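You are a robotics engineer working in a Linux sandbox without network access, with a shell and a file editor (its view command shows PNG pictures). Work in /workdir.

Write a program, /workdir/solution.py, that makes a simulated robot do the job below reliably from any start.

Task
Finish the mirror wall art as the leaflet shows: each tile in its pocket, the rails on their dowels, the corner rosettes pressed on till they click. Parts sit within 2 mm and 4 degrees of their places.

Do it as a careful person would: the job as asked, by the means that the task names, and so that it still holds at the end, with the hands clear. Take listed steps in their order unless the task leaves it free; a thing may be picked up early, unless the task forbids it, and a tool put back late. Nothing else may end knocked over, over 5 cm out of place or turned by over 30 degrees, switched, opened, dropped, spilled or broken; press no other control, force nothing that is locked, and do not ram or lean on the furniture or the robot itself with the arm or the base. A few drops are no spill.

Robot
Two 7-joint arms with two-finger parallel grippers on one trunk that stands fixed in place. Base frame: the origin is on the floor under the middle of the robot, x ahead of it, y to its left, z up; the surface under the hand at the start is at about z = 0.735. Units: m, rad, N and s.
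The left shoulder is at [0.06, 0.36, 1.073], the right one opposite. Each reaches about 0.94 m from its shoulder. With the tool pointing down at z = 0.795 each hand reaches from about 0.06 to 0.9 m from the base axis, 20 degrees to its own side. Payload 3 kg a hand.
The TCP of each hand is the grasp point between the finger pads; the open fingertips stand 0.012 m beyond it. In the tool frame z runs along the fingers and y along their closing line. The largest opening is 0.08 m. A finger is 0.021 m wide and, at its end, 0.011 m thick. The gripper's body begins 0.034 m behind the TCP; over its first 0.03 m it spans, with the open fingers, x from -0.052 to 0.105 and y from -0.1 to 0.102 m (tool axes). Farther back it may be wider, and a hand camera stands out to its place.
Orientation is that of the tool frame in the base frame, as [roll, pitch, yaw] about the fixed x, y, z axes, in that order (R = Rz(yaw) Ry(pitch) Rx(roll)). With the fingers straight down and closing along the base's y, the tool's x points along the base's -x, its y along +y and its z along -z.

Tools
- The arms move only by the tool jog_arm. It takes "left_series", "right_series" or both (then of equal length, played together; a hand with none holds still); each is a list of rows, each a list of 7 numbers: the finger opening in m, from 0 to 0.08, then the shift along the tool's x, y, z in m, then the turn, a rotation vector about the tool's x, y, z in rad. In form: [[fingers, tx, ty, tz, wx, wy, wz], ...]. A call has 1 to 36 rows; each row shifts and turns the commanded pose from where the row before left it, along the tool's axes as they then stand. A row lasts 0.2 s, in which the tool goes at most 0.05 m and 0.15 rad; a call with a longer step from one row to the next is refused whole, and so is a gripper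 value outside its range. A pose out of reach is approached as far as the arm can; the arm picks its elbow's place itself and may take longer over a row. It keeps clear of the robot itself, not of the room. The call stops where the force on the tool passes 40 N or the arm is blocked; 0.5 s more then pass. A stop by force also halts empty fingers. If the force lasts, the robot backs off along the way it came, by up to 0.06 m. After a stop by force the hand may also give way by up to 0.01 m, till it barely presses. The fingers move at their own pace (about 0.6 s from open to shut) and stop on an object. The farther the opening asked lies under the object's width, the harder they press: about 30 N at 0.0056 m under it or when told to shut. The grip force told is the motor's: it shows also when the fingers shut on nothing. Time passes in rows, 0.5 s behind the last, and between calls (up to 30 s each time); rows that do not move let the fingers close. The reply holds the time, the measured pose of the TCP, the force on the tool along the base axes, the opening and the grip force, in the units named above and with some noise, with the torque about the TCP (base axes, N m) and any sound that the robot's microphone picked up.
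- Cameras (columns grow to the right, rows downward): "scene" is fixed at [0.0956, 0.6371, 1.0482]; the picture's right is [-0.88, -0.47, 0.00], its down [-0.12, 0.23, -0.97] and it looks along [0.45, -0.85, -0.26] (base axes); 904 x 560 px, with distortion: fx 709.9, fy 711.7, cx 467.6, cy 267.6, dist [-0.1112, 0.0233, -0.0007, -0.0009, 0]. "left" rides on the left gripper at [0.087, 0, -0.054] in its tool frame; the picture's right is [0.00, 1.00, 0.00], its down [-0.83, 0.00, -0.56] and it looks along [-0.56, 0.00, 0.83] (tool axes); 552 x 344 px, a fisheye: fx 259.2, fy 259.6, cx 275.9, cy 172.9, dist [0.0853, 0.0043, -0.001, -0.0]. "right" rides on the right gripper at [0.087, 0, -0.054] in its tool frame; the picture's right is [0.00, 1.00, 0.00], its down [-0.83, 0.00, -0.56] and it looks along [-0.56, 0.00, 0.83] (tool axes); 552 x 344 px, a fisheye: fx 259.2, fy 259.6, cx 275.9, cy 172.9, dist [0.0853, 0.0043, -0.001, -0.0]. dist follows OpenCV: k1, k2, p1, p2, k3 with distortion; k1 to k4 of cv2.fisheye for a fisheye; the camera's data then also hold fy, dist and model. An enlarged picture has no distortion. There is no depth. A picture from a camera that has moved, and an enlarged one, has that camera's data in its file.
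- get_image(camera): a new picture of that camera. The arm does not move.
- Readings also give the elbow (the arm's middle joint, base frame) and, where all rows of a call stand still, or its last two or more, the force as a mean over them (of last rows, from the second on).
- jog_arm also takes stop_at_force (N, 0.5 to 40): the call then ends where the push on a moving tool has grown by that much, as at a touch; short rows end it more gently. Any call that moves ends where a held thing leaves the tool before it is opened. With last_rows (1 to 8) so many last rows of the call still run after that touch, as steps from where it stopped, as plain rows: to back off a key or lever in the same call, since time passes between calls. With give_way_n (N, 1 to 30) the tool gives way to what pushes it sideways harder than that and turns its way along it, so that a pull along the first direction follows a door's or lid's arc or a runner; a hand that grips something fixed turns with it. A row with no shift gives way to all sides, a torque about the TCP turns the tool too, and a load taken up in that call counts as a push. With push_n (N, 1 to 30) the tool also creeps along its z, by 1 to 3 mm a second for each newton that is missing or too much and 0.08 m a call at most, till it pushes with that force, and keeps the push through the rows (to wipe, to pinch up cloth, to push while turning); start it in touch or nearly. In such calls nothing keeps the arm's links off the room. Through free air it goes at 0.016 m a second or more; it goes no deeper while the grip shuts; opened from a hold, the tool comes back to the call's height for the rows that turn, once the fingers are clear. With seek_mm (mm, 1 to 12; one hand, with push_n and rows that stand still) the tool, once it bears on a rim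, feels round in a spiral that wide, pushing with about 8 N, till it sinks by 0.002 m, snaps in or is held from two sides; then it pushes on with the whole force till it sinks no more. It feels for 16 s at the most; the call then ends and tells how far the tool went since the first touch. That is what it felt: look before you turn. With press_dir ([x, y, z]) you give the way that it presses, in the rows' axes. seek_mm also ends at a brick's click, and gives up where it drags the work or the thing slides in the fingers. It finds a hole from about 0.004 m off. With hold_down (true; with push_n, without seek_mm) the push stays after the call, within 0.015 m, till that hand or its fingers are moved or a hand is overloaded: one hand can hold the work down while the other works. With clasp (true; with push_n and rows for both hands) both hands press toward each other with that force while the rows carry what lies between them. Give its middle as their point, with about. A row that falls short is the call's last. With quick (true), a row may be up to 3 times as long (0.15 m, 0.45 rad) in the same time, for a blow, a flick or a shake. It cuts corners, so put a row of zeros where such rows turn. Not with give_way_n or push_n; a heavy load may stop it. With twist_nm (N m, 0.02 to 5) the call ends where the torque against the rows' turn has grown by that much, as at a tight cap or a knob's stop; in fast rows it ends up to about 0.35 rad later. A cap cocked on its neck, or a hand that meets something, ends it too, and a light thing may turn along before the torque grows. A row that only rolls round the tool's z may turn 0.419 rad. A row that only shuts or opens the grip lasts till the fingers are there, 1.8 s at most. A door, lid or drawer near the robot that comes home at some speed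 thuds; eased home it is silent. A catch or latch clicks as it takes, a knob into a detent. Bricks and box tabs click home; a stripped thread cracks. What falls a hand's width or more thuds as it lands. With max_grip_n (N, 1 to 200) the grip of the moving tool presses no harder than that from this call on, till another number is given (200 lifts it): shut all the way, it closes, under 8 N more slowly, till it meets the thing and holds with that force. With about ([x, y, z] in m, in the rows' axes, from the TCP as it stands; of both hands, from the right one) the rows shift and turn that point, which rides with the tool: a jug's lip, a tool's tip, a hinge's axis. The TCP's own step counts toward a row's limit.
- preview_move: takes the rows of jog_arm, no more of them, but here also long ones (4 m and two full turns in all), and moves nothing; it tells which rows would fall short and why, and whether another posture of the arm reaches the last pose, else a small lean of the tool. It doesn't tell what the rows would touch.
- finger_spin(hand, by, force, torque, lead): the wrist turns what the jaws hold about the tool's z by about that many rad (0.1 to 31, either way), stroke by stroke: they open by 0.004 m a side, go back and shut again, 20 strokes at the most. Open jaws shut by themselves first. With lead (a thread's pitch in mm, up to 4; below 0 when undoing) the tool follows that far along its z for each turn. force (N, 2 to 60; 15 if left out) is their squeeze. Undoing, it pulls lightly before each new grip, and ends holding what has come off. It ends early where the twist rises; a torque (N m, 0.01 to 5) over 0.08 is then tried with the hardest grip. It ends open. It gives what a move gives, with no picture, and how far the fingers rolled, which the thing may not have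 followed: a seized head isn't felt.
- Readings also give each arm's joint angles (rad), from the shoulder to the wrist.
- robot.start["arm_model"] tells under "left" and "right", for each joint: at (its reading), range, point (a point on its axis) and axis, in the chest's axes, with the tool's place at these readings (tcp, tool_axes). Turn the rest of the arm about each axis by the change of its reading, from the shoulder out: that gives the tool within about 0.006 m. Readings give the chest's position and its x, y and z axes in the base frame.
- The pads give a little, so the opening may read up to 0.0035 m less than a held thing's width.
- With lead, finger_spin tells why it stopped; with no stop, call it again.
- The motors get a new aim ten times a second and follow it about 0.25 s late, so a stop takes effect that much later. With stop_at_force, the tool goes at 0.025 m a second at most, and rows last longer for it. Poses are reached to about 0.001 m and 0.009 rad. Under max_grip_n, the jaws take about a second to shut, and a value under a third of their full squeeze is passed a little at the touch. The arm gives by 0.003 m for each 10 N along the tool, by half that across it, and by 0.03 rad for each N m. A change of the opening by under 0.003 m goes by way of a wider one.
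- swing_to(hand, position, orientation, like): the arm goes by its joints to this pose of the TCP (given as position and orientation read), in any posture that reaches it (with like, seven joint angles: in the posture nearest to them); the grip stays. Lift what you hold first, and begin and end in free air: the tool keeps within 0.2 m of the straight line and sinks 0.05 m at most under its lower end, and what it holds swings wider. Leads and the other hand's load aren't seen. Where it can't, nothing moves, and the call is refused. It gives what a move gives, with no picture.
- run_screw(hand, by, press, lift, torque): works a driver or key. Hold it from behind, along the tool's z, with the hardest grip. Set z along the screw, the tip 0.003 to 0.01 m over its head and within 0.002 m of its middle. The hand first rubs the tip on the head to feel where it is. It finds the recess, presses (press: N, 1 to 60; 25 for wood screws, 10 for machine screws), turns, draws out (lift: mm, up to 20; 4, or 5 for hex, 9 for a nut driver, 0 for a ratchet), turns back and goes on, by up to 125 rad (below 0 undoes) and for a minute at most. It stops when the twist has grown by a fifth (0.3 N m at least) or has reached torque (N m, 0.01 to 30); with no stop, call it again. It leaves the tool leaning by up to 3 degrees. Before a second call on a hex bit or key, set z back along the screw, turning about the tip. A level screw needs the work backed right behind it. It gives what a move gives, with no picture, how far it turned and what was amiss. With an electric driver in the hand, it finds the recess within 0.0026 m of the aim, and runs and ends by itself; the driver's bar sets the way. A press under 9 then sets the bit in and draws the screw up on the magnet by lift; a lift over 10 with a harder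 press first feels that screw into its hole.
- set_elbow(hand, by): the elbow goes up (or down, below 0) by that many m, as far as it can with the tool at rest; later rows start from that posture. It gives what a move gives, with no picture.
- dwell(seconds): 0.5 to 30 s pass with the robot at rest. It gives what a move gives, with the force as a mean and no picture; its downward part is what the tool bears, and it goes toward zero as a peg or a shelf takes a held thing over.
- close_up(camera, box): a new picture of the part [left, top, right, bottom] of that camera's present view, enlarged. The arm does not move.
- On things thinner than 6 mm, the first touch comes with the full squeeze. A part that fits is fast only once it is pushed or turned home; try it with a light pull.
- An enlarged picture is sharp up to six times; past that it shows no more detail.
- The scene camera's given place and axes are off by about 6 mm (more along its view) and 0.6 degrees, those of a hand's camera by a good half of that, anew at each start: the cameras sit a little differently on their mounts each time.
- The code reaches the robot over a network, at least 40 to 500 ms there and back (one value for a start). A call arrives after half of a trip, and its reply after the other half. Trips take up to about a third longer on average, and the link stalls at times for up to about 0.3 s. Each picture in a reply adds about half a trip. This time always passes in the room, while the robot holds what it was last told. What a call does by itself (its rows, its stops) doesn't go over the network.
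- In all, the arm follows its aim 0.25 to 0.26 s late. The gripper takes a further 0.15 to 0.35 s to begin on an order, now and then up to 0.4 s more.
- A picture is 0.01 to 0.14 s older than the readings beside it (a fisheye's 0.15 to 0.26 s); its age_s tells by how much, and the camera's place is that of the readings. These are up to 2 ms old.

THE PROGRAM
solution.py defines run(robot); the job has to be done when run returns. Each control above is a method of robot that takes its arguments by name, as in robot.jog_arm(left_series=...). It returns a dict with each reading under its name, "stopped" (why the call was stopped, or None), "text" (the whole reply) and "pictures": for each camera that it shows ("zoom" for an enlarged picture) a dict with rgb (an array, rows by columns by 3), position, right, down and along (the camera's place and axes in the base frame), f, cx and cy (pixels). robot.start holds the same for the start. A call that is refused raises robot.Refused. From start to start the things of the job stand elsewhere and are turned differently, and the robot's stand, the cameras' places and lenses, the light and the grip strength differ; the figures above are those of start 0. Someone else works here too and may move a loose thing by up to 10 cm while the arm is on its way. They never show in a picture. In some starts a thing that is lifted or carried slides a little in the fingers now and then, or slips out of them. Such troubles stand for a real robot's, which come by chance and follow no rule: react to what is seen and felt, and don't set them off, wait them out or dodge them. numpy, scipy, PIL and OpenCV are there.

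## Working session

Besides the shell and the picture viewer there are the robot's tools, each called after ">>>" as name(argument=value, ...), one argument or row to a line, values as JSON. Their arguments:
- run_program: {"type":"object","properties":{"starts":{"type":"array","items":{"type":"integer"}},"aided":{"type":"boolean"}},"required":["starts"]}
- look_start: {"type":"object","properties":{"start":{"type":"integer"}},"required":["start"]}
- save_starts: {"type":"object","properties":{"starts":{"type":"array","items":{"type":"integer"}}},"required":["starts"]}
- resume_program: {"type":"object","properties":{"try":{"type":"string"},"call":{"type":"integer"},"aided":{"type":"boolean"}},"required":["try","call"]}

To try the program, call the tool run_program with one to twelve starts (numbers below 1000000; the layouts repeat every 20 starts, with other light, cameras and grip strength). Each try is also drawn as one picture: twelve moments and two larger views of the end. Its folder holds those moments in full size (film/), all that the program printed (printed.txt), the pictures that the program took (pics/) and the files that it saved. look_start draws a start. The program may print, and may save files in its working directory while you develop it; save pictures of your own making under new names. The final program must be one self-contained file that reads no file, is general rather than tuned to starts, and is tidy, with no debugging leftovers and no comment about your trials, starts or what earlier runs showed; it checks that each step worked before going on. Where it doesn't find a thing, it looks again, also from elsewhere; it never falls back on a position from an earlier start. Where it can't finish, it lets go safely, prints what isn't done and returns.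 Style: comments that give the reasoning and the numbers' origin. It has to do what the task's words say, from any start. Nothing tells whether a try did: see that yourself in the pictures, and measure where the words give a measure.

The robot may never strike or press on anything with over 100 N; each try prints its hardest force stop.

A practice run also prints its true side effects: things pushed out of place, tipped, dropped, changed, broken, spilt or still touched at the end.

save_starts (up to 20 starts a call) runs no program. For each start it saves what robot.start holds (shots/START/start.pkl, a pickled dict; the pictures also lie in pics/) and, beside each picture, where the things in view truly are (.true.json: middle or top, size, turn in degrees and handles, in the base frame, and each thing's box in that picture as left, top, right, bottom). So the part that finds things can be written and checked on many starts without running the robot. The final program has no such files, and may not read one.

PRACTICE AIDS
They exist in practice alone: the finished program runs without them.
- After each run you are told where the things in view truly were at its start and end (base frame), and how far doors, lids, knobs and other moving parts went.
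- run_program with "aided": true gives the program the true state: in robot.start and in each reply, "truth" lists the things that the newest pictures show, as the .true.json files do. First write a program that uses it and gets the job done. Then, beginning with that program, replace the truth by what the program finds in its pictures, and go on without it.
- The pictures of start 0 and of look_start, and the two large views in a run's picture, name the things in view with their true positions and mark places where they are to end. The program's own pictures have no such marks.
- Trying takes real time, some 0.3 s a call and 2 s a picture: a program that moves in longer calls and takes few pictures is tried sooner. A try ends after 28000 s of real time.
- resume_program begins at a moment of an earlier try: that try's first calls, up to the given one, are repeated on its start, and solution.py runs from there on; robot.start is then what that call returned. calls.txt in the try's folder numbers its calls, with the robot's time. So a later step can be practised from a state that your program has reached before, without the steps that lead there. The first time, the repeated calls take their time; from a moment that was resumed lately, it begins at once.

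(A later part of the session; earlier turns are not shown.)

>>> run_program(
  starts=[0,2,3,5,7,9],
  aided=true,
)

```text
start 0: the program ran to its end; ended at 1293 s after 507 calls; force stops 0; side effects: none; picture: runs/045_start0/film.png
truly, at the start (base frame, m): painted art panel middle [0.496, -0.216, 0.745], turned 87.0 degrees; gold mirror tile middle [0.769, 0.035, 0.742], turned 25.0 degrees; black mirror tile middle [0.544, 0.107, 0.742], turned 154.0 degrees; silver mirror tile middle [0.538, 0.032, 0.742], turned -12.0 degrees; silver mirror tile middle [0.641, 0.139, 0.742], turned 71.0 degrees; gold mirror tile middle [0.364, 0.021, 0.742], turned -7.0 degrees; silver mirror tile middle [0.429, 0.11, 0.742], turned 172.0 degrees; black mirror tile middle [0.606, -0.013, 0.742], turned -86.0 degrees; black mirror tile middle [0.345, -0.056, 0.742], turned 98.0 degrees; silver mirror tile middle [0.461, 0.212, 0.742], turned 128.0 degrees; gold mirror tile middle [0.445, 0.019, 0.742], turned 39.0 degrees; long frame rail middle [0.479, -0.412, 0.746], turned -178.0 degrees; long frame rail middle [0.506, -0.463, 0.746], turned 0.0 degrees; short frame rail middle [0.489, -0.528, 0.746], turned 5.0 degrees; short frame rail middle [0.444, -0.598, 0.746], turned -163.0 degrees; corner rosette middle [0.68, -0.032, 0.754], turned -91.0 degrees
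truly, at the end (base frame, m): painted art panel middle [0.496, -0.216, 0.745], turned 87.0 degrees; gold mirror tile middle [0.769, 0.035, 0.742], turned 25.0 degrees; black mirror tile middle [0.544, 0.107, 0.742], turned 154.0 degrees; silver mirror tile middle [0.538, 0.032, 0.742], turned -12.0 degrees; silver mirror tile middle [0.641, 0.139, 0.742], turned 71.0 degrees; gold mirror tile middle [0.364, 0.021, 0.742], turned -7.0 degrees; silver mirror tile middle [0.429, 0.11, 0.742], turned 172.0 degrees; black mirror tile middle [0.606, -0.013, 0.742], turned -86.0 degrees; black mirror tile middle [0.345, -0.056, 0.742], turned 98.0 degrees; silver mirror tile middle [0.461, 0.212, 0.742], turned 128.0 degrees; gold mirror tile middle [0.445, 0.019, 0.742], turned 39.0 degrees; long frame rail middle [0.473, -0.445, 0.744], turned -168.0 degrees; long frame rail middle [0.508, -0.498, 0.746], turned 10.0 degrees; short frame rail middle [0.49, -0.529, 0.746], turned 5.0 degrees; short frame rail middle [0.444, -0.598, 0.746], turned -163.0 degrees; corner rosette middle [0.68, -0.032, 0.754], turned -91.0 degrees
Looking again: injected drop.
Looking again: something is in the way of the fingers at the long rail.
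Looking again: something is in the way of the fingers at the long rail on its other side.
Looking again: something is in the way of the fingers at the long rail on its other side.
Looking again: something is in the way of the fingers at the long rail on its other side.
Looking again: something is in the way of the fingers at the long rail on its other side.
Looking again: something is in the way of the fingers at the long rail on its other side.
Looking again: something is in the way of the fingers at the long rail on its other side.
Looking again: something is in the way of the fingers at the long rail on its other side.
Not done: long rail, long rail, short rail, short rail, rosette, rosette, rosette, rosette

start 2: the program ran to its end; ended at 1175 s after 482 calls; force stops 0; side effects: none; picture: runs/045_start2/film.png
truly, at the start (base frame, m): painted art panel middle [0.52, -0.246, 0.745], turned -91.0 degrees; gold mirror tile middle [0.56, 0.038, 0.742], turned 77.0 degrees; black mirror tile middle [0.526, 0.158, 0.742], turned -17.0 degrees; silver mirror tile middle [0.743, 0.126, 0.742], turned 119.0 degrees; silver mirror tile middle [0.409, 0.055, 0.742], turned 97.0 degrees; gold mirror tile middle [0.415, 0.238, 0.742], turned -152.0 degrees; silver mirror tile middle [0.473, 0.059, 0.742], turned -129.0 degrees; black mirror tile middle [0.709, -0.053, 0.742], turned 150.0 degrees; black mirror tile middle [0.39, 0.152, 0.742], turned 126.0 degrees; silver mirror tile middle [0.732, 0.06, 0.742], turned -153.0 degrees; gold mirror tile middle [0.45, -0.041, 0.742], turned -28.0 degrees; long frame rail middle [0.532, -0.424, 0.746], turned 0.0 degrees; long frame rail middle [0.567, -0.473, 0.746], turned -5.0 degrees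; short frame rail middle [0.546, -0.556, 0.746], turned 0.0 degrees; short frame rail middle [0.539, -0.612, 0.746], turned 8.0 degrees; corner rosette middle [0.639, 0.024, 0.754], turned 89.0 degrees
truly, at the end (base frame, m): painted art panel middle [0.52, -0.246, 0.745], turned -91.0 degrees; gold mirror tile middle [0.56, 0.038, 0.742], turned 77.0 degrees; black mirror tile middle [0.526, 0.158, 0.742], turned -17.0 degrees; silver mirror tile middle [0.743, 0.126, 0.742], turned 119.0 degrees; silver mirror tile middle [0.409, 0.055, 0.742], turned 97.0 degrees; gold mirror tile middle [0.415, 0.238, 0.742], turned -152.0 degrees; silver mirror tile middle [0.473, 0.059, 0.742], turned -129.0 degrees; black mirror tile middle [0.709, -0.053, 0.742], turned 150.0 degrees; black mirror tile middle [0.39, 0.152, 0.742], turned 126.0 degrees; silver mirror tile middle [0.732, 0.06, 0.742], turned -153.0 degrees; gold mirror tile middle [0.45, -0.041, 0.742], turned -28.0 degrees; long frame rail middle [0.53, -0.41, 0.747], turned -2.0 degrees; long frame rail middle [0.424, -0.244, 0.755], turned 89.0 degrees; short frame rail middle [0.523, -0.11, 0.755], turned -1.0 degrees; short frame rail middle [0.518, -0.382, 0.755], turned -1.0 degrees; corner rosette middle [0.639, 0.024, 0.754], turned 89.0 degrees
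Looking again: injected drop.
Looking again: injected drop.
Looking again: the long rail has been moved.
Looking again: no part for step 5 is within reach.
Looking again: no part for step 5 is within reach.
Looking again: no part for step 5 is within reach.
Looking again: no part for step 5 is within reach.
Looking again: no part for step 5 is within reach.
Looking again: no part for step 5 is within reach.
Looking again: no part for step 5 is within reach.
Looking again: no part for step 5 is within reach.
Looking again: no part for step 5 is within reach.
Not done: long rail, rosette, rosette, rosette, rosette

start 3: the program ran to its end; ended at 2637 s after 1411 calls; force stops 0; side effects: none; picture: runs/045_start3/film.png
truly, at the start (base frame, m): painted art panel middle [0.528, -0.231, 0.745], turned 86.0 degrees; gold mirror tile middle [0.533, 0.242, 0.742], turned -162.0 degrees; black mirror tile middle [0.619, 0.003, 0.742], turned 15.0 degrees; silver mirror tile middle [0.831, 0.017, 0.742], turned 41.0 degrees; silver mirror tile middle [0.428, 0.094, 0.742], turned -88.0 degrees; gold mirror tile middle [0.448, -0.015, 0.742], turned 34.0 degrees; silver mirror tile middle [0.404, 0.223, 0.742], turned 113.0 degrees; black mirror tile middle [0.492, 0.162, 0.742], turned 2.0 degrees; black mirror tile middle [0.518, 0.073, 0.742], turned 4.0 degrees; silver mirror tile middle [0.707, 0.068, 0.742], turned 29.0 degrees; gold mirror tile middle [0.732, -0.094, 0.742], turned -89.0 degrees; long frame rail middle [0.526, -0.422, 0.746], turned -2.0 degrees; long frame rail middle [0.518, -0.469, 0.746], turned -4.0 degrees; short frame rail middle [0.474, -0.538, 0.746], turned -2.0 degrees; short frame rail middle [0.486,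 -0.597, 0.746], turned -7.0 degrees; corner rosette middle [0.588, 0.081, 0.754], turned -92.0 degrees
truly, at the end (base frame, m): painted art panel middle [0.528, -0.232, 0.745], turned 86.0 degrees; gold mirror tile middle [0.533, 0.242, 0.742], turned -162.0 degrees; black mirror tile middle [0.619, 0.003, 0.742], turned 15.0 degrees; silver mirror tile middle [0.831, 0.017, 0.742], turned 41.0 degrees; silver mirror tile middle [0.428, 0.094, 0.742], turned -88.0 degrees; gold mirror tile middle [0.448, -0.015, 0.742], turned 34.0 degrees; silver mirror tile middle [0.404, 0.223, 0.742], turned 113.0 degrees; black mirror tile middle [0.492, 0.162, 0.742], turned 2.0 degrees; black mirror tile middle [0.518, 0.073, 0.742], turned 4.0 degrees; silver mirror tile middle [0.707, 0.068, 0.742], turned 29.0 degrees; gold mirror tile middle [0.732, -0.094, 0.742], turned -89.0 degrees; long frame rail middle [0.432, -0.226, 0.755], turned -94.0 degrees; long frame rail middle [0.625, -0.238, 0.755], turned 86.0 degrees; short frame rail middle [0.52, -0.368, 0.755], turned -4.0 degrees; short frame rail middle [0.537, -0.096, 0.755], turned -4.0 degrees; corner rosette middle [0.441, -0.09, 0.763], turned -81.0 degrees
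Looking again: the right arm stopped in row 9 (right hand): the arm was blocked; the commanded pose is now the measured one.
Looking again: injected drop.
Looking again: injected drop.
Looking again: injected drop.
Looking again: no part for step 6 is found.
Looking again: no part for step 6 is found.
Looking again: no part for step 6 is found.
Looking again: no part for step 6 is found.
Looking again: no part for step 6 is found.
Looking again: no part for step 6 is found.
Looking again: no part for step 6 is found.
Looking again: no part for step 6 is found.
Looking again: no part for step 6 is found.
Not done: rosette

start 5: the program ran to its end; ended at 734 s after 318 calls; force stops 0; side effects: none; picture: runs/045_start5/film.png
truly, at the start (base frame, m): painted art panel middle [0.525, -0.23, 0.745], turned -90.0 degrees; gold mirror tile middle [0.656, 0.037, 0.742], turned -180.0 degrees; black mirror tile middle [0.605, 0.191, 0.742], turned -70.0 degrees; silver mirror tile middle [0.409, -0.031, 0.742], turned 22.0 degrees; silver mirror tile middle [0.421, 0.202, 0.742], turned -11.0 degrees; gold mirror tile middle [0.545, -0.018, 0.742], turned 108.0 degrees; silver mirror tile middle [0.562, 0.123, 0.742], turned 74.0 degrees; black mirror tile middle [0.428, 0.054, 0.742], turned 96.0 degrees; black mirror tile middle [0.377, -0.158, 0.742], turned 100.0 degrees; silver mirror tile middle [0.485, 0.051, 0.742], turned 82.0 degrees; gold mirror tile middle [0.714, 0.102, 0.742], turned -5.0 degrees; long frame rail middle [0.509, -0.421, 0.746], turned 3.0 degrees; long frame rail middle [0.595, -0.467, 0.746], turned -1.0 degrees; short frame rail middle [0.571, -0.512, 0.746], turned 5.0 degrees; short frame rail middle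 [0.505, -0.562, 0.746], turned 5.0 degrees; corner rosette middle [0.704, -0.172, 0.754], turned 40.0 degrees
truly, at the end (base frame, m): painted art panel middle [0.525, -0.23, 0.745], turned -90.0 degrees; gold mirror tile middle [0.656, 0.037, 0.742], turned -180.0 degrees; black mirror tile middle [0.605, 0.191, 0.742], turned -70.0 degrees; silver mirror tile middle [0.409, -0.031, 0.742], turned 22.0 degrees; silver mirror tile middle [0.421, 0.202, 0.742], turned -11.0 degrees; gold mirror tile middle [0.545, -0.018, 0.742], turned 108.0 degrees; silver mirror tile middle [0.562, 0.123, 0.742], turned 74.0 degrees; black mirror tile middle [0.428, 0.054, 0.742], turned 96.0 degrees; black mirror tile middle [0.377, -0.158, 0.742], turned 100.0 degrees; silver mirror tile middle [0.485, 0.051, 0.742], turned 82.0 degrees; gold mirror tile middle [0.714, 0.102, 0.742], turned -5.0 degrees; long frame rail middle [0.48, -0.323, 0.767], turned 9.0 degrees; long frame rail middle [0.597, -0.465, 0.746], turned 0.0 degrees; short frame rail middle [0.571, -0.512, 0.746], turned 5.0 degrees; short frame rail middle [0.505, -0.562, 0.746], turned 5.0 degrees; corner rosette middle [0.704, -0.172, 0.754], turned 40.0 degrees
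Looking again: the right arm stopped in row 9 (right hand): the arm was blocked; the commanded pose is now the measured one.
Looking again: injected drop.
Looking again: something lies on the seat of the long rail.
Looking again: a long rail lies on the panel, out of reach.
Looking again: something lies on the seat of the long rail.
Looking again: something lies on the seat of the long rail.
Looking again: a long rail lies on the panel, out of reach.
Looking again: a long rail lies on the panel, out of reach.
Looking again: a long rail lies on the panel, out of reach.
Not done: long rail, long rail, short rail, short rail, rosette, rosette, rosette, rosette

start 7: the program ran to its end; ended at 1588 s after 627 calls; force stops 1, the hardest at 45 N; side effects: none; picture: runs/045_start7/film.png
truly, at the start (base frame, m): painted art panel middle [0.425, -0.227, 0.745], turned -84.0 degrees; gold mirror tile middle [0.592, 0.18, 0.742], turned -171.0 degrees; black mirror tile middle [0.444, 0.017, 0.742], turned -140.0 degrees; silver mirror tile middle [0.425, 0.161, 0.742], turned 29.0 degrees; silver mirror tile middle [0.306, 0.116, 0.742], turned 93.0 degrees; gold mirror tile middle [0.33, 0.034, 0.742], turned -11.0 degrees; silver mirror tile middle [0.523, 0.081, 0.742], turned 148.0 degrees; black mirror tile middle [0.536, 0.008, 0.742], turned -26.0 degrees; black mirror tile middle [0.399, 0.095, 0.742], turned 172.0 degrees; silver mirror tile middle [0.394, -0.037, 0.742], turned -174.0 degrees; gold mirror tile middle [0.701, 0.12, 0.742], turned -159.0 degrees; long frame rail middle [0.403, -0.425, 0.746], turned -3.0 degrees; long frame rail middle [0.428, -0.489, 0.746], turned 1.0 degrees; short frame rail middle [0.383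, -0.528, 0.746], turned 0.0 degrees; short frame rail middle [0.441, -0.584, 0.746], turned 5.0 degrees; corner rosette middle [0.62, -0.109, 0.754], turned -26.0 degrees
truly, at the end (base frame, m): painted art panel middle [0.425, -0.227, 0.745], turned -84.0 degrees; gold mirror tile middle [0.592, 0.18, 0.742], turned -171.0 degrees; black mirror tile middle [0.444, 0.017, 0.742], turned -140.0 degrees; silver mirror tile middle [0.425, 0.161, 0.742], turned 29.0 degrees; silver mirror tile middle [0.306, 0.116, 0.742], turned 93.0 degrees; gold mirror tile middle [0.33, 0.034, 0.742], turned -11.0 degrees; silver mirror tile middle [0.523, 0.081, 0.742], turned 148.0 degrees; black mirror tile middle [0.536, 0.008, 0.742], turned -26.0 degrees; black mirror tile middle [0.399, 0.095, 0.742], turned 172.0 degrees; silver mirror tile middle [0.394, -0.037, 0.742], turned -174.0 degrees; gold mirror tile middle [0.701, 0.12, 0.742], turned -159.0 degrees; long frame rail middle [0.356, -0.439, 0.744], turned 0.0 degrees; long frame rail middle [0.52, -0.217, 0.755], turned 96.0 degrees; short frame rail middle [0.44, -0.362, 0.755], turned 7.0 degrees; short frame rail middle [0.41, -0.092, 0.755], turned 7.0 degrees; corner rosette middle [0.62, -0.109, 0.754], turned -26.0 degrees
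Looking again: injected drop.
Looking again: injected drop.
Looking again: something is in the way of the fingers at the long rail on its other side.
Looking again: something is in the way of the fingers at the long rail on its other side.
Looking again: the left arm falls short.
Looking again: something is in the way of the fingers at the long rail on its other side.
Looking again: something is in the way of the fingers at the long rail on its other side.
Looking again: the left arm falls short.
Looking again: something is in the way of the fingers at the long rail on its other side.
Looking again: something is in the way of the fingers at the long rail on its other side.
Looking again: something is in the way of the fingers at the long rail on its other side.
Looking again: the right arm stopped in row 5 (left hand): the force on the tool passed its limit at 45 N (the readings are from after the stop) (hand on the other arm); the commanded pose is now the measured one.
Not done: long rail, rosette, rosette, rosette, rosette

start 9: the program ran to its end; ended at 2171 s after 1386 calls; force stops 0; side effects: none; picture: runs/045_start9/film.png
truly, at the start (base frame, m): painted art panel middle [0.436, -0.238, 0.745], turned -90.0 degrees; gold mirror tile middle [0.494, 0.201, 0.742], turned -105.0 degrees; black mirror tile middle [0.5, 0.004, 0.742], turned 122.0 degrees; silver mirror tile middle [0.535, 0.131, 0.742], turned 180.0 degrees; silver mirror tile middle [0.328, 0.162, 0.742], turned -111.0 degrees; gold mirror tile middle [0.358, 0.052, 0.742], turned 98.0 degrees; silver mirror tile middle [0.433, 0.165, 0.742], turned -53.0 degrees; black mirror tile middle [0.59, 0.053, 0.742], turned 40.0 degrees; black mirror tile middle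 [0.558, 0.22, 0.742], turned 107.0 degrees; silver mirror tile middle [0.427, -0.029, 0.742], turned -157.0 degrees; gold mirror tile middle [0.611, -0.051, 0.742], turned 176.0 degrees; long frame rail middle [0.415, -0.421, 0.746], turned -3.0 degrees; long frame rail middle [0.421, -0.484, 0.746], turned 6.0 degrees; short frame rail middle [0.431, -0.612, 0.746], turned 177.0 degrees; short frame rail middle [0.444, -0.549, 0.746], turned 10.0 degrees; corner rosette middle [0.596, -0.128, 0.754], turned -16.0 degrees
truly, at the end (base frame, m): painted art panel middle [0.436, -0.238, 0.745], turned -90.0 degrees; gold mirror tile middle [0.494, 0.201, 0.742], turned -105.0 degrees; black mirror tile middle [0.5, 0.004, 0.742], turned 122.0 degrees; silver mirror tile middle [0.535, 0.131, 0.742], turned 180.0 degrees; silver mirror tile middle [0.328, 0.162, 0.742], turned -111.0 degrees; gold mirror tile middle [0.358, 0.052, 0.742], turned 98.0 degrees; silver mirror tile middle [0.433, 0.165, 0.742], turned -53.0 degrees; black mirror tile middle [0.59, 0.053, 0.742], turned 40.0 degrees; black mirror tile middle [0.558, 0.22, 0.742], turned 107.0 degrees; silver mirror tile middle [0.427, -0.029, 0.742], turned -157.0 degrees; gold mirror tile middle [0.611, -0.051, 0.742], turned 176.0 degrees; long frame rail middle [0.34, -0.238, 0.755], turned 90.0 degrees; long frame rail middle [0.532, -0.238, 0.755], turned 90.0 degrees; short frame rail middle [0.435, -0.102, 0.755], turned 180.0 degrees; short frame rail middle [0.436, -0.374, 0.755], turned 0.0 degrees; corner rosette middle [0.371, -0.35, 0.775], turned -23.0 degrees
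Looking again: the right arm stopped in row 9 (right hand): the arm was blocked (hand on something outside); the commanded pose is now the measured one.
Looking again: injected drop.
Looking again: injected drop.
Looking again: injected drop.
Looking again: no part for step 6 is found.
Looking again: no part for step 6 is found.
Looking again: no part for step 6 is found.
Looking again: no part for step 6 is found.
Looking again: no part for step 6 is found.
Looking again: no part for step 6 is found.
Looking again: no part for step 6 is found.
Looking again: no part for step 6 is found.
Looking again: no part for step 6 is found.
Not done: rosette, rosette
```

```bash
cd /workdir; cat dev/lg.sh; f(){ grep -v '^[0-9]*s c[0-9]* *\(fit\|state\|lower\)' runs/045_start$1/log.txt | cut -c1-230 | sed -n "$2"; }; f 0 5,40p; echo; f 7 '/X dropped/,$p' | grep -v room | head -70
```

```text
#!/bin/bash
# short log of the runs with this prefix
for d in /workdir/runs/$1*; do echo == $(basename $d); grep -v "fit \|lower\|state\|mount\|held\| room \|insert\|inspect\|check .* True\|heard snap" $d/log.txt | cut -c1-${2:-170}; done
79s c41  mount left [2.9, 2.2, 2.4, 0.1, 0.2, -0.4]
79s c41  room 0.311 -0.638 4 [496.3, -216.2, 735.0, 86.9] <rosette 0.42 [0.43, 0.109]> <long rail 0.84 [0.479, -0.412]> <long rail 0.88 [0.506, -0.463]> <rosette 0.73 [0.67, -0.382]> <rosette 0.77 [0.668, -0.19]> <short rail 0.79 
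91s c44  inspect v16 <long rail 0.95 [0.479, -0.413]> True [478.6, -412.7, 734.9, -178.4] [[0.8, 'short rail']]
91s c44   park left
98s c46 take right <long rail 0.95 [0.479, -0.413]> [0.0, 0.0, 25.6, -0.0] 0.03
112s c53   grasped right 0.017 [0.8, 0.2, 0.4] [-0.1, 0.9, 0.9]
112s c53   held [0.6, 0.0, 25.4] lean 0.006 0.017 30.5
122s c57 X dropped topple <long rail 0.95 [0.479, -0.412]> [[[0.457, -0.447, 0.744], -170.0, 90], [[0.508, -0.498, 0.746], 10.0, 0], [[0.489, -0.528, 0.746], 5.0, 0], [[0.444, -0.598, 0.746], -163.0, 0]]
122s c57 TROUBLE injected drop
122s c57 survey
151s c72  room 0.311 -0.638 4 [496.0, -216.2, 735.0, 86.9] <long rail 0.52 [0.454, -0.448]> <long rail 0.76 [0.509, -0.498]> <short rail 0.77 [0.489, -0.528]> <rosette 0.74 [0.668, -0.19]> <rosette 0.74 [0.67, -0.382]> <short rail
151s c72 clear_panel long rail
162s c75   aloft v25 []
179s c78  inspect v26 <long rail 0.85 [0.509, -0.498]> True [508.8, -498.3, 735.1, -170.0] [[0.72, 'short rail']]
184s c81  inspect v27 <long rail 0.87 [0.503, -0.499]> True [502.7, -499.4, 735.1, -169.9] [[0.8, 'short rail']]
184s c82 take right <long rail 0.87 [0.503, -0.499]> [0.0, 0.0, 25.6, -0.0] 0.03
195s c86 TROUBLE something is in the way of the fingers at the long rail
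199s c88 survey
228s c103  room 0.311 -0.638 4 [496.1, -216.3, 735.0, 86.9] <long rail 0.58 [0.457, -0.445]> <long rail 0.70 [0.508, -0.498]> <short rail 0.80 [0.49, -0.528]> <rosette 0.77 [0.668, -0.19]> <rosette 0.73 [0.67, -0.382]> <rosette 0.
228s c103 clear_panel long rail
239s c106   aloft v36 []
257s c109  inspect v37 <long rail on its side 0.74 [0.457, -0.444]> False [457.0, -444.1, 734.7, -170.0] [[0.72, 'long rail on its other side']]
262s c112  inspect v38 <long rail on its other side 0.83 [0.458, -0.447]> True [457.6, -446.9, 734.9, -170.1] [[0.65, 'short rail on its other side']]
267s c115  inspect v39 <long rail 0.84 [0.508, -0.499]> True [508.4, -498.6, 734.9, -169.9] [[0.7, 'short rail']]
273s c118  inspect v40 <long rail 0.84 [0.496, -0.5]> False [495.5, -500.4, 735.2, -169.9] [[0.8, 'short rail']]
279s c121  inspect v41 <long rail 0.97 [0.509, -0.498]> True [508.6, -498.4, 735.0, -169.8] [[0.87, 'short rail']]
285s c124  inspect v42 <short rail 0.83 [0.444, -0.598]> True [443.9, -597.8, 735.0, -163.1] [[0.66, 'long rail']]
293s c126    swing [0.3, -0.3, -0.1, 2.5, -0.0, 0.9, 0.7] -> [-0.7, -0.4, 0.9, 2.5, 0.4, 1.0, -0.8] off 0.053
293s c127 take right <long rail on its other side 0.83 [0.458, -0.447]> [45.0, 0.0, 19.0, -0.0] 0.034
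309s c137   grasped right 0.021 [-0.4, 0.7, -0.2] [0.6, 0.3, -0.7]
309s c137   held [-44.6, 0.0, 19.3] lean 0.001 0.021 30.4
314s c138 take_over right left [-45.0, 8.0, 9.0, 180.0] 0.035 [547.4, 174.8, 746.0, -125.1]
327s c143   park left
333s c144 TROUBLE something is in the way of the fingers at the long rail on its other side
333s c144 set_down right [457.6, -446.9, 734.9, -170.1]
347s c150 survey

118s c58 X dropped topple <long rail 0.89 [0.403, -0.425]> [[[0.374, -0.448, 0.744], 3.0, 90], [[0.429, -0.493, 0.746], 4.0, 0], [[0.383, -0.528, 0.746], 0.0, 0], [[0.441, -0.584, 0.746], 5.0, 0]]
118s c58 TROUBLE injected drop
118s c58 survey
146s c73 clear_panel long rail
155s c76   aloft v25 []
172s c79  inspect v26 <long rail 1.00 [0.428, -0.493]> True [428.5, -493.5, 734.7, -175.9] [[0.89, 'short rail']]
177s c82  inspect v27 <short rail 0.81 [0.383, -0.528]> True [382.9, -528.3, 735.0, 179.7] [[0.6, 'short rail upside down']]
182s c85  inspect v28 <short rail 0.91 [0.441, -0.584]> True [441.3, -584.4, 735.0, -175.1] [[0.7, 'long rail']]
187s c88  inspect v29 <long rail on its other side 0.72 [0.382, -0.447]> True [381.7, -447.5, 734.7, -177.0] [[0.66, 'short rail on its other side']]
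187s c89 take right <long rail 1.00 [0.428, -0.493]> [-65.0, 0.0, 15.0, -0.0] 0.03
200s c95   grasped right 0.018 [0.7, 0.0, 0.0] [0.4, -0.3, -0.6]
200s c95   held [64.6, -0.0, 14.2] lean 0.005 0.018 31.8
200s c95 set_down right [580.0, -260.0, 735.0, -85.9]
214s c102  inspect v31 <long rail 0.94 [0.58, -0.26]> True [580.0, -259.7, 734.9, -86.0] [[0.76, 'short rail']]
214s c103 take right <long rail 0.94 [0.58, -0.26]> [0.0, 0.0, 25.6, -0.0] 0.03
228s c109   grasped right 0.017 [-0.6, -1.0, -0.1] [-0.6, -1.0, -0.2]
228s c109   held [-0.5, 0.0, 26.1] lean 0.004 0.017 32.0
235s c112 X dropped panel <long rail 0.94 [0.58, -0.26]> [[[0.374, -0.448, 0.744], 3.0, 90], [[0.496, -0.168, 0.767], 121.0, 0], [[0.383, -0.528, 0.746], 0.0, 0], [[0.441, -0.584, 0.746], 5.0, 0]]
235s c112 TROUBLE injected drop
235s c112 survey
264s c127 clear_panel long rail
274s c130   aloft v40 [[0.88, 'long rail', [497.5, -166.6, 751.6, -2.7, 4.5, -57.2]], [0.74, 'long rail on its other side', [500.6, -165.0, 750.8, 0.3, 5.5, -55.8]]]
291s c133   aloft v41 [[0.91, 'long rail', [494.5, -167.6, 756.9, -1.2, -1.3, -60.1]], [0.62, 'long rail upside down', [495.5, -167.7, 753.9, 0.8, -0.4, -59.4]]]
291s c134 take right <long rail 0.91 [0.494, -0.167]> [0.0, 0.0, 25.6, -0.0] 0.03
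307s c141   grasped right 0.017 [0.5, 0.1, -0.6] [-0.2, -0.5, 0.6]
307s c141   held [0.2, 0.0, 25.9] lean 0.02 0.017 32.1
307s c141 set_down right [620.0, 20.0, 735.0, -60.1]
320s c148  inspect v43 <long rail 0.98 [0.622, 0.019]> True [621.6, 18.5, 734.9, -60.6] [[0.86, 'short rail']]
320s c149 take right <long rail 0.98 [0.622, 0.019]> [0.0, 0.0, 25.6, -0.0] 0.03
336s c157   grasped right 0.017 [-0.3, -0.5, -0.1] [-0.3, -1.5, 0.1]
336s c157   held [-0.1, 0.0, 26.1] lean 0.001 0.017 32.8
336s c157 insert right seat0 [520.0, -216.3, 744.0, -83.6]
346s c162   push True [0.0, -0.6, 1.1, -0.3, -0.1, -0.1]
354s c167   check ['seat0'] True
358s c170  inspect v47 <long rail on its other side 0.80 [0.374, -0.448]> True [373.8, -448.0, 734.6, -177.0] [[0.68, 'short rail on its other side']]
364s c173  inspect v48 <short rail 0.86 [0.383, -0.528]> True [382.7, -528.3, 735.0, 179.7] [[0.58, 'short rail upside down']]
364s c174 take right <short rail 0.86 [0.383, -0.528]> [0.0, 0.0, 25.6, -0.0] 0.03
378s c181   grasped right 0.017 [-0.7, -0.1, 0.7] [-0.2, 0.0, -0.1]
378s c181   held [0.4, 0.0, 25.9] lean 0.002 0.017 32.0
378s c181 insert right seat2 [440.4, -361.9, 744.0, -173.5]
387s c186   push True [0.9, 0.2, 0.3, -0.0, -0.1, -0.1]
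396s c191   check ['seat2'] True
399s c194  inspect v52 <short rail 0.90 [0.441, -0.584]> True [441.2, -584.3, 735.0, -175.2] [[0.7, 'long rail']]
412s c196    swing [0.5, -0.3, -0.3, 2.5, -0.1, 0.9, 0.7] -> [-0.5, -0.4, 0.7, 2.5, 0.3, 0.9, -3.0] off 0.092
412s c197 take right <long rail on its other side 0.80 [0.374, -0.448]> [-45.0, 0.0, 19.0, 180.0] 0.034
426s c206   grasped right 0.021 [-0.3, 0.3, 0.7] [0.3, -0.2, 0.2]
426s c206   held [-45.2, 0.0, 18.5] lean 0.006 0.021 32.3
432s c207 take_over right left [45.0, 8.0, 9.0, -0.0] 0.035 [571.0, -220.5, 746.0, 93.0]
445s c212   park left
450s c213 TROUBLE something is in the way of the fingers at the long rail on its other side
450s c213 set_down right [373.8, -448.0, 734.6, -177.1]
464s c219 survey
494s c231    swing [-1.7, 0.6, 2.0, 2.5, -0.6, 1.0, 1.0] -> [0.2, -0.3, 0.0, 2.5, 0.0, 0.9, -0.1] off 0.011
503s c236 clear_panel long rail
512s c239   aloft v61 []
529s c242  inspect v62 <short rail 0.90 [0.441, -0.584]> True [441.4, -584.3, 735.1, -175.2] [[0.69, 'long rail']]
535s c245  inspect v63 <long rail on its other side 0.79 [0.371, -0.445]> True [371.3, -444.9, 734.6, -177.7] [[0.68, 'long rail upside down']]
535s c246 drag right <short rail 0.90 [0.441, -0.584]> [442.2, -594.1, 766.0, -85.2] 0.03 [-0.008, 0.1, 0.0]
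566s c257  inspect v64 <short rail 0.82 [0.433, -0.486]> True [433.0, -486.2, 734.7, -174.9] [[0.68, 'long rail']]
566s c258 take right <short rail 0.82 [0.433, -0.486]> [0.0, 0.0, 25.6, -0.0] 0.024
576s c263   grasped right 0.017 [0.4, 0.6, -0.2] [-0.1, 0.1, -0.2]
576s c263   held [-0.4, 0.0, 26.2] lean 0.008 0.017 32.6
576s c263 insert right seat3 [409.6, -91.8, 744.0, -173.6]
591s c272   push False [-1.0, -0.1, 6.9, 0.2, 0.4, 0.2]
597s c276   push True [-0.3, 0.5, 0.4, -0.1, -0.2, 0.1]
603s c281   check ['seat3'] True
614s c283    swing [0.3, -0.3, -0.0, 2.5, -0.0, 0.9, 0.9] -> [-0.4, -0.4, 0.7, 2.5, 0.3, 0.9, -3.0] off 0.027
614s c284 take right <long rail on its other side 0.79 [0.371, -0.445]> [-45.0, 0.0, 19.0, 180.0] 0.034
625s c290   grasped right 0.021 [-0.3, -0.5, 0.4] [-0.4, 0.1, 1.1]
625s c290   held [-45.0, 0.0, 19.3] lean 0.003 0.021 32.2
```

```bash
cd /workdir; sed -n '/^314s c138 take_over/,/c144 set_down/p' runs/045_start0/log.txt | cut -c1-200; awk '$1>=137 && $1<=143' runs/045_start0/joints.txt | cut -c1-200; sed -n 130,150p runs/045_start0/calls.txt | cut -c1-220; grep -n "STOP\|falls short" runs/045_start7/log.txt | cut -c1-260; ls runs/045_start0 | head -30; ls runs/045_start0/film
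```

```text
314s c138 take_over right left [-45.0, 8.0, 9.0, 180.0] 0.035 [547.4, 174.8, 746.0, -125.1]
327s c143   park left
333s c144 TROUBLE something is in the way of the fingers at the long rail on its other side
333s c144 set_down right [457.6, -446.9, 734.9, -170.1]
137 309 right [413.8, -455.3, 754.2, -170.4] [-0.749, 0.387, 0.279, 2.69, -0.935, 0.131, 0.276] [0.2161, -0.4742, 1.3343]
138 314 right [486.5, -22.4, 911.5, -90.3] [-0.112, 0.251, 0.84, 2.388, -1.749, 0.641, 0.634] [0.1997, -0.3135, 1.3634]
140 321 left [527.6, 68.6, 936.4, 89.7] [0.255, 0.621, 0.229, 1.555, 0.209, 1.689, -1.14] [0.2948, 0.2819, 1.2842]
141 324 left [506.3, 67.4, 916.4, 90.1] [0.255, 0.595, 0.237, 1.656, 0.225, 1.62, -1.143] [0.2941, 0.2792, 1.2935]
142 326 left [506.7, 66.6, 916.4, 90.0] [0.255, 0.597, 0.237, 1.653, 0.225, 1.62, -1.145] [0.2921, 0.2798, 1.2862]
143 327 left [536.1, 67.4, 946.8, 90.0] [0.248, 0.641, 0.234, 1.497, 0.211, 1.733, -1.127] [0.3014, 0.2791, 1.28]
130 297.8 s close_up
131 299.3 s jog_arm
132 300.4 s jog_arm
133 302.8 s jog_arm
134 303.9 s jog_arm
135 305.1 s jog_arm
136 306.2 s jog_arm
137 307.3 s jog_arm
138 309.1 s jog_arm
139 314.4 s jog_arm
140 314.7 s preview_move
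141 320.8 s jog_arm
142 324.0 s jog_arm
143 325.7 s jog_arm
144 327.3 s jog_arm
145 332.7 s jog_arm
146 337.8 s jog_arm
147 340.0 s jog_arm
148 341.6 s jog_arm
149 343.1 s jog_arm
150 344.8 s jog_arm
177:791s c348 TROUBLE the left arm falls short
232:1173s c482 TROUBLE the left arm falls short
291:1583s c624    STOP stopped in row 5 (left hand): the force on the tool passed its limit at 45 N (the readings are from after the stop) (hand on the other arm); the comma [420.1, 105.3, 1079.4, 176.3] 0.08
calls.txt
film
film.png
joints.txt
log.txt
pics
printed.txt
solution.py
start.pkl
state106.pkl
state170.pkl
state229.pkl
state287.pkl
state350.pkl
state407.pkl
state41.pkl
state463.pkl
state75.pkl
survey1.pkl
survey2.pkl
survey3.pkl
survey4.pkl
survey5.pkl
survey6.pkl
survey7.pkl
survey8.pkl
survey9.pkl
v1.pkl
v10.pkl
v100.pkl
00_0s.png
01_39s.png
02_88s.png
03_130s.png
04_197s.png
05_285s.png
06_460s.png
07_639s.png
08_792s.png
09_937s.png
10_1165s.png
11_1293s.png
```

View /workdir/runs/045_start7/film.png

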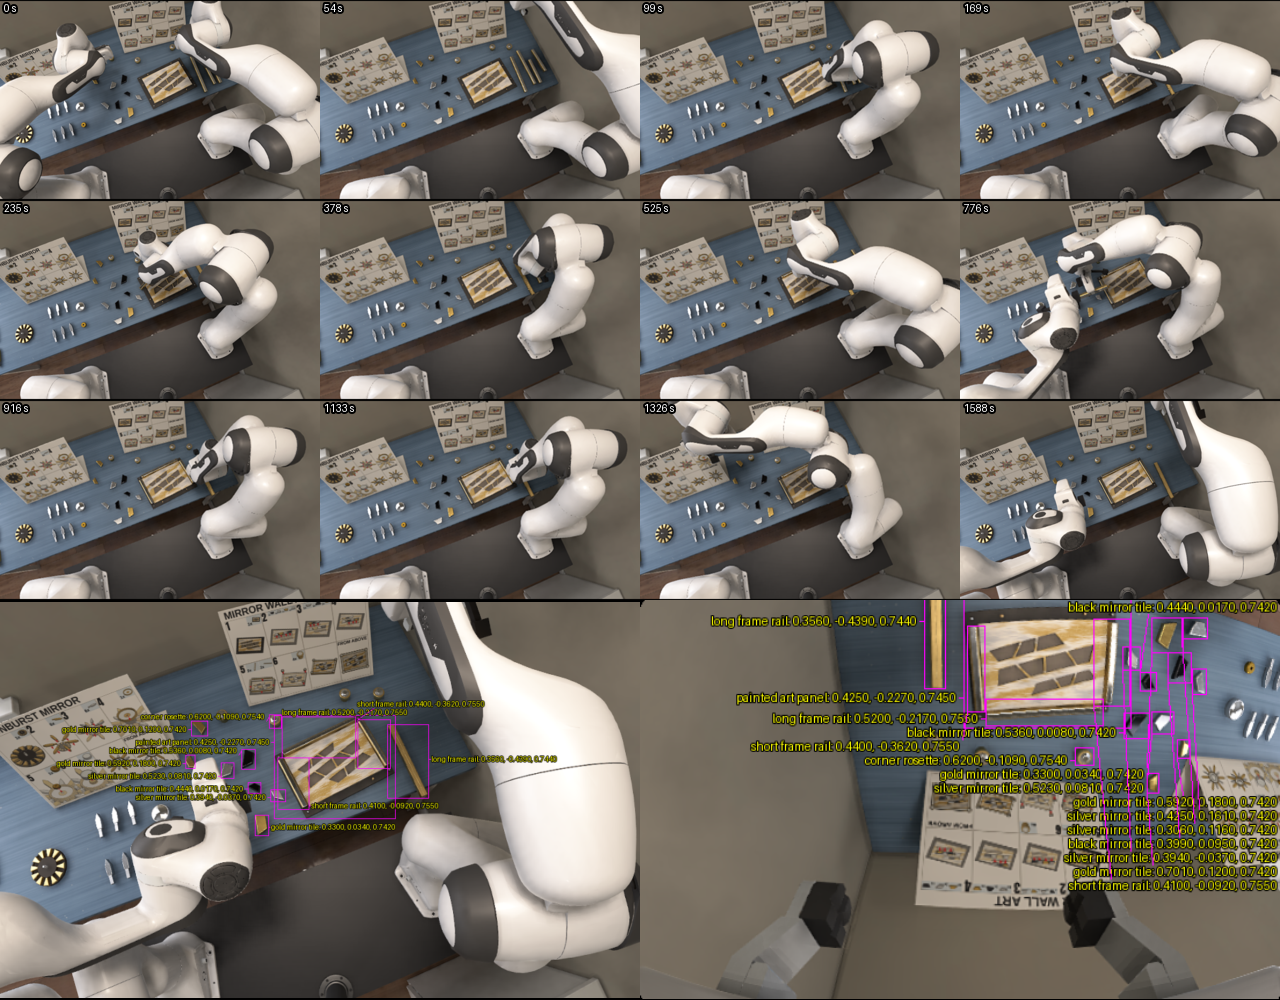

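```bash
cd /workdir; sed -n '168,180p;280,300p' runs/045_start7/log.txt | cut -c1-250;  awk '($1>=335 && $1<=349)|| $1>=612' runs/045_start7/joints.txt | cut -c1-200; f(){ grep -v '^[0-9]*s c[0-9]* *\(fit\|state\|lower\|grasped\|held\)' runs/045_start$1/log.txt | cut -c1-200 | sed -n "$2"; }; echo; f 3 '/X dropped topple <ros/,$p' | head -50
```

```text
716s c323 state 3
740s c326  inspect v78 <long rail on its other side 0.85 [0.369, -0.444]> True [368.9, -444.4, 734.6, -178.0] [[0.64, 'long rail upside down']]
751s c328    swing [0.2, -0.3, 0.1, 2.5, 0.0, 0.9, -0.0] -> [-0.2, -0.3, 0.5, 2.5, 0.2, 0.9, -2.9] off 0.071
751s c329 take right <long rail on its other side 0.85 [0.369, -0.444]> [-45.0, 0.0, 19.0, 180.0] 0.034
755s c331     fit v79 long rail on its other side 0.868 [-0.0, -0.1, 0.0, 0.0, 0.0, -0.1]
762s c335   grasped right 0.021 [-1.1, -0.1, 0.8] [0.5, 0.4, 1.2]
762s c335   held [-44.8, 0.0, 19.3] lean 0.005 0.021 32.2
767s c336 take_over right left [45.0, 8.0, 9.0, -0.0] 0.035 [571.0, -220.3, 746.0, 92.0]
786s c347   park left
791s c348 TROUBLE the left arm falls short
791s c348 set_down right [368.9, -444.3, 734.6, -178.1]
799s c350     lower 26.0 4 -> True 20.8 [-0.3, 0.7, 0.1]
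806s c354 survey
1504s c593 take right <long rail on its other side 0.78 [0.358, -0.441]> [-45.0, 0.0, 19.0, 180.0] 0.034
1515s c595     fit v140 long rail on its other side 0.867 [0.0, 0.1, 0.0, 0.0, 0.0, -0.1]
1522s c599   grasped right 0.021 [-0.1, -0.1, 0.7] [-0.2, -0.1, 0.5]
1522s c599   held [-45.0, 0.0, 18.2] lean 0.005 0.021 31.7
1527s c600 take_over right left [45.0, 8.0, 9.0, -0.0] 0.035 [571.0, -220.1, 746.0, 90.7]
1534s c602    swing [0.4, -0.3, -0.1, 2.5, -0.0, 0.9, -0.1] -> [1.4, -0.6, -1.1, 2.5, -0.7, 1.1, 0.1] off 0.055
1545s c607   park left
1548s c609 TROUBLE something is in the way of the fingers at the long rail on its other side
1548s c609 set_down right [358.1, -440.9, 734.5, -179.4]
1556s c611     lower 26.0 4 -> True 16.5 [0.3, -0.6, 0.5]
1562s c615 survey
1583s c624    STOP stopped in row 5 (left hand): the force on the tool passed its limit at 45 N (the readings are from after the stop) (hand on the other arm); the comma [420.1, 105.3, 1079.4, 176.3] 0.08
1583s c624 TROUBLE the right arm stopped in row 5 (left hand): the force on the tool passed its limit at 45 N (the readings are from after the stop) (hand on the other arm); the commanded pose is now the measured one
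1583s c624   park right
335 762 right [413.6, -442.8, 754.1, 1.5] [-0.309, 0.344, 0.024, 2.773, -0.215, 0.023, -3.241] [0.2372, -0.4142, 1.3425]
336 767 right [392.7, -25.3, 910.6, -89.8] [0.101, 0.438, 0.553, 2.014, 0.241, 1.398, -1.007] [0.2525, -0.2946, 1.3267]
338 776 left [351.8, 65.1, 1088.9, 90.3] [0.641, -0.637, 0.278, 2.78, -0.813, 0.607, -0.056] [-0.0542, 0.4134, 1.3749]
339 777 left [352.0, 64.7, 1088.8, 90.3] [0.641, -0.635, 0.278, 2.78, -0.812, 0.609, -0.058] [-0.0542, 0.4134, 1.3749]
340 778 left [352.0, 64.7, 1088.8, 90.3] [0.641, -0.635, 0.278, 2.78, -0.812, 0.609, -0.058] [-0.0542, 0.4134, 1.3749]
341 779 left [352.0, 64.7, 1088.8, 90.3] [0.641, -0.635, 0.278, 2.78, -0.812, 0.609, -0.058] [-0.0542, 0.4134, 1.3749]
342 780 left [352.0, 64.7, 1088.8, 90.3] [0.641, -0.635, 0.278, 2.78, -0.812, 0.609, -0.058] [-0.0542, 0.4134, 1.3749]
343 781 left [352.0, 64.7, 1088.8, 90.3] [0.641, -0.635, 0.278, 2.78, -0.812, 0.609, -0.058] [-0.0542, 0.4134, 1.3749]
344 782 left [352.0, 64.7, 1088.8, 90.3] [0.641, -0.635, 0.278, 2.78, -0.812, 0.609, -0.058] [-0.0542, 0.4134, 1.3749]
345 783 left [352.0, 64.7, 1088.8, 90.3] [0.641, -0.635, 0.278, 2.78, -0.812, 0.609, -0.058] [-0.0542, 0.4134, 1.3749]
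346 784 left [352.0, 64.7, 1088.8, 90.3] [0.639, -0.634, 0.283, 2.777, -0.815, 0.614, -0.058] [-0.0531, 0.4141, 1.3754]
347 786 left [322.8, 65.5, 1117.1, 90.3] [0.735, -0.74, 0.281, 2.779, -0.703, 0.737, -0.126] [-0.0675, 0.4488, 1.3604]
348 791 left [421.3, 400.2, 1297.8, -180.0] [0.391, -0.607, -0.328, 2.026, -0.187, 1.695, 0.096] [-0.0402, 0.4277, 1.3794]
349 797 right [413.8, -442.7, 774.7, 1.9] [-0.405, 0.262, 0.108, 2.794, -0.257, 0.087, -3.22] [0.2121, -0.413, 1.3564]
612 1557 right [401.6, -440.9, 753.1, 0.4] [-0.342, 0.339, 0.012, 2.794, -0.389, 0.01, -3.089] [0.2312, -0.4191, 1.3462]
613 1559 right [401.9, -441.0, 783.7, 0.3] [-0.483, 0.213, 0.166, 2.831, -0.328, 0.108, -3.142] [0.1956, -0.4158, 1.3655]
614 1560 right [401.9, -440.9, 783.8, 0.4] [-0.483, 0.213, 0.166, 2.831, -0.328, 0.108, -3.142] [0.1956, -0.4158, 1.3655]
615 1562 right [403.0, -440.5, 832.9, 0.4] [-0.613, 0.005, 0.382, 2.866, 0.002, 0.279, -3.382] [0.1405, -0.3778, 1.3859]
616 1570 right [581.9, -407.5, 1099.2, -180.0] [-0.764, -0.047, 0.667, 2.019, 0.019, 1.251, -0.106] [0.1288, -0.3556, 1.3929]
618 1574 right [582.9, -155.9, 1095.6, 179.9] [-0.569, 0.136, 0.974, 1.887, -0.077, 1.274, 0.433] [0.17, -0.351, 1.3798]
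620 1578 right [584.3, 140.6, 1099.2, 179.9] [0.323, 0.801, 0.787, 0.976, -0.452, 1.6, 0.949] [0.2931, -0.2206, 1.2509]
622 1581 right [422.7, 142.2, 1076.6, 179.9] [0.07, 0.592, 1.026, 1.527, -0.168, 1.484, 1.094] [0.2665, -0.2773, 1.31]
624 1583 right [420.1, 105.3, 1079.4, 176.3] [-0.044, 0.476, 1.051, 1.656, -0.103, 1.464, 1.08] [0.2447, -0.2952, 1.3354]
625 1587 right [421.8, -402.7, 1294.5, -179.4] [-0.534, -0.593, 0.272, 2.039, 0.162, 1.679, -0.3] [-0.0236, -0.2868, 1.3819]

578s c259 X dropped topple <rosette 0.75 [0.588, 0.081]> [[[0.632, -0.517, 0.752], -163.0, 79]]
578s c259 TROUBLE injected drop
578s c259 survey
610s c274  room 0.36 -0.638 4 [528.6, -231.5, 735.0, 86.5] <rosette 0.43 [0.64, -0.518]> <rosette 0.70 [0.708, -0.201]> <rosette 0.69 [0.694, -0.514]> <rosette 0.76 [0.692, -0.28]> 21
610s c274 clear_panel rosette
618s c277   aloft v66 []
624s c280  inspect v67 <rosette 0.78 [0.693, -0.28]> True [693.1, -280.2, 734.9, 0.0] [[0.33, 'rosette on its side']]
624s c281 take right <rosette 0.78 [0.693, -0.28]> [0.0, 0.0, 36.0, 180.0] 0.048
643s c290 X dropped panel <rosette 0.78 [0.693, -0.28]> [[[0.632, -0.517, 0.752], -163.0, 79]]
643s c290 TROUBLE injected drop
643s c290 survey
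674s c305  room 0.36 -0.638 4 [528.4, -231.5, 735.0, 86.5] <rosette 0.67 [0.694, -0.514]> <rosette 0.70 [0.708, -0.201]> 18
674s c305 clear_panel rosette
684s c308   aloft v76 []
690s c311  inspect v77 <rosette 0.80 [0.709, -0.201]> True [708.7, -201.4, 734.9, 0.0] [[0.3, 'rosette on its side']]
690s c312 take right <rosette 0.80 [0.709, -0.201]> [0.0, 0.0, 36.0, 180.0] 0.048
702s c317 insert right seat7 [424.3, -361.5, 744.0, -3.5]
719s c324    heard snap
719s c324   push True [-0.3, 0.4, -1.0, -0.1, -0.3, -0.1]
726s c329   check ['seat7'] True
732s c331    swing [1.1, -0.4, -0.8, 2.5, -0.4, 0.9, 0.3] -> [0.2, -0.3, 0.0, 2.5, 0.0, 0.9, 0.6] off 0.014
737s c334  inspect v81 <rosette 0.74 [0.693, -0.514]> True [692.5, -514.2, 734.8, 0.0] [[0.27, 'rosette on its side']]
737s c335 take right <rosette 0.74 [0.693, -0.514]> [0.0, 0.0, 36.0, 180.0] 0.048
753s c343 insert right seat5 [631.2, -101.2, 744.0, 41.7]
769s c349    heard snap
769s c349   push True [-0.8, 0.5, -0.1, 0.1, -0.1, 0.1]
776s c354   check ['seat5'] True
780s c357  inspect v85 <rosette 0.26 [0.45, -0.011]> False [453.4, -6.2, 735.0, -0.0] []
786s c360  inspect v86 <None 0.26 [0.45, -0.011]> True [453.4, -6.2, 735.0, -0.0] []
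791s c363  inspect v87 <rosette 0.27 [0.728, -0.095]> False [719.4, -98.1, 735.0, 0.0] []
797s c366  inspect v88 <None 0.27 [0.728, -0.095]> True [719.4, -98.1, 735.0, 0.0] []
802s c369  inspect v89 <rosette 0.07 [0.618, 0.003]> False [610.9, 7.9, 735.0, 0.0] []
807s c372  inspect v90 <None 0.07 [0.618, 0.003]> True [610.9, 7.9, 735.0, 0.0] []
812s c375  inspect v91 <rosette 0.21 [0.522, 0.072]> False [521.4, 70.9, 735.0, 0.0] []
817s c378  inspect v92 <None 0.21 [0.522, 0.072]> True [521.4, 70.9, 735.0, 0.0] []
824s c381  inspect v93 <rosette on its side 0.60 [0.63, -0.518]> True [632.1, -517.6, 735.2, -170.9] [[0.22, 'rosette']]
831s c384  inspect v94 <rosette 0.35 [0.43, 0.094]> False [427.0, 93.6, 735.0, -0.0] []
836s c387  inspect v95 <None 0.35 [0.43, 0.094]> True [427.0, 93.6, 735.0, -0.0] []
842s c390  inspect v96 <rosette 0.18 [0.706, 0.066]> False [697.1, 69.6, 735.0, 0.0] []
846s c393  inspect v97 <None 0.18 [0.706, 0.066]> True [697.1, 69.6, 735.0, 0.0] []
850s c396  inspect v98 <rosette 0.05 [0.828, 0.016]> False [820.8, 28.7, 735.0, 0.0] []
854s c399  inspect v99 <None 0.05 [0.828, 0.016]> True [820.8, 28.7, 735.0, 0.0] []
860s c402  inspect v100 <rosette 0.06 [0.5, 0.16]> False [487.8, 162.2, 735.0, 0.0] []
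865s c405  inspect v101 <None 0.06 [0.5, 0.16]> True [487.8, 162.2, 735.0, 0.0] []
870s c408  inspect v102 <rosette 0.19 [0.407, 0.216]> False [409.2, 211.2, 735.0, -0.0] []
874s c411  inspect v103 <None 0.19 [0.407, 0.216]> True [409.2, 211.2, 735.0, -0.0] []
879s c414  inspect v104 <rosette 0.35 [0.534, 0.236]> False [533.6, 230.3, 735.0, 0.0] []
885s c417  inspect v105 <None 0.35 [0.534, 0.236]> True [533.6, 230.3, 735.0, 0.0] []
890s c420  inspect v106 <rosette 0.24 [0.568, 0.312]> False [560.9, 304.9, 735.0, 0.0] []
894s c423  inspect v107 <None 0.24 [0.568, 0.312]> True [560.9, 304.9, 735.0, 0.0] []
```

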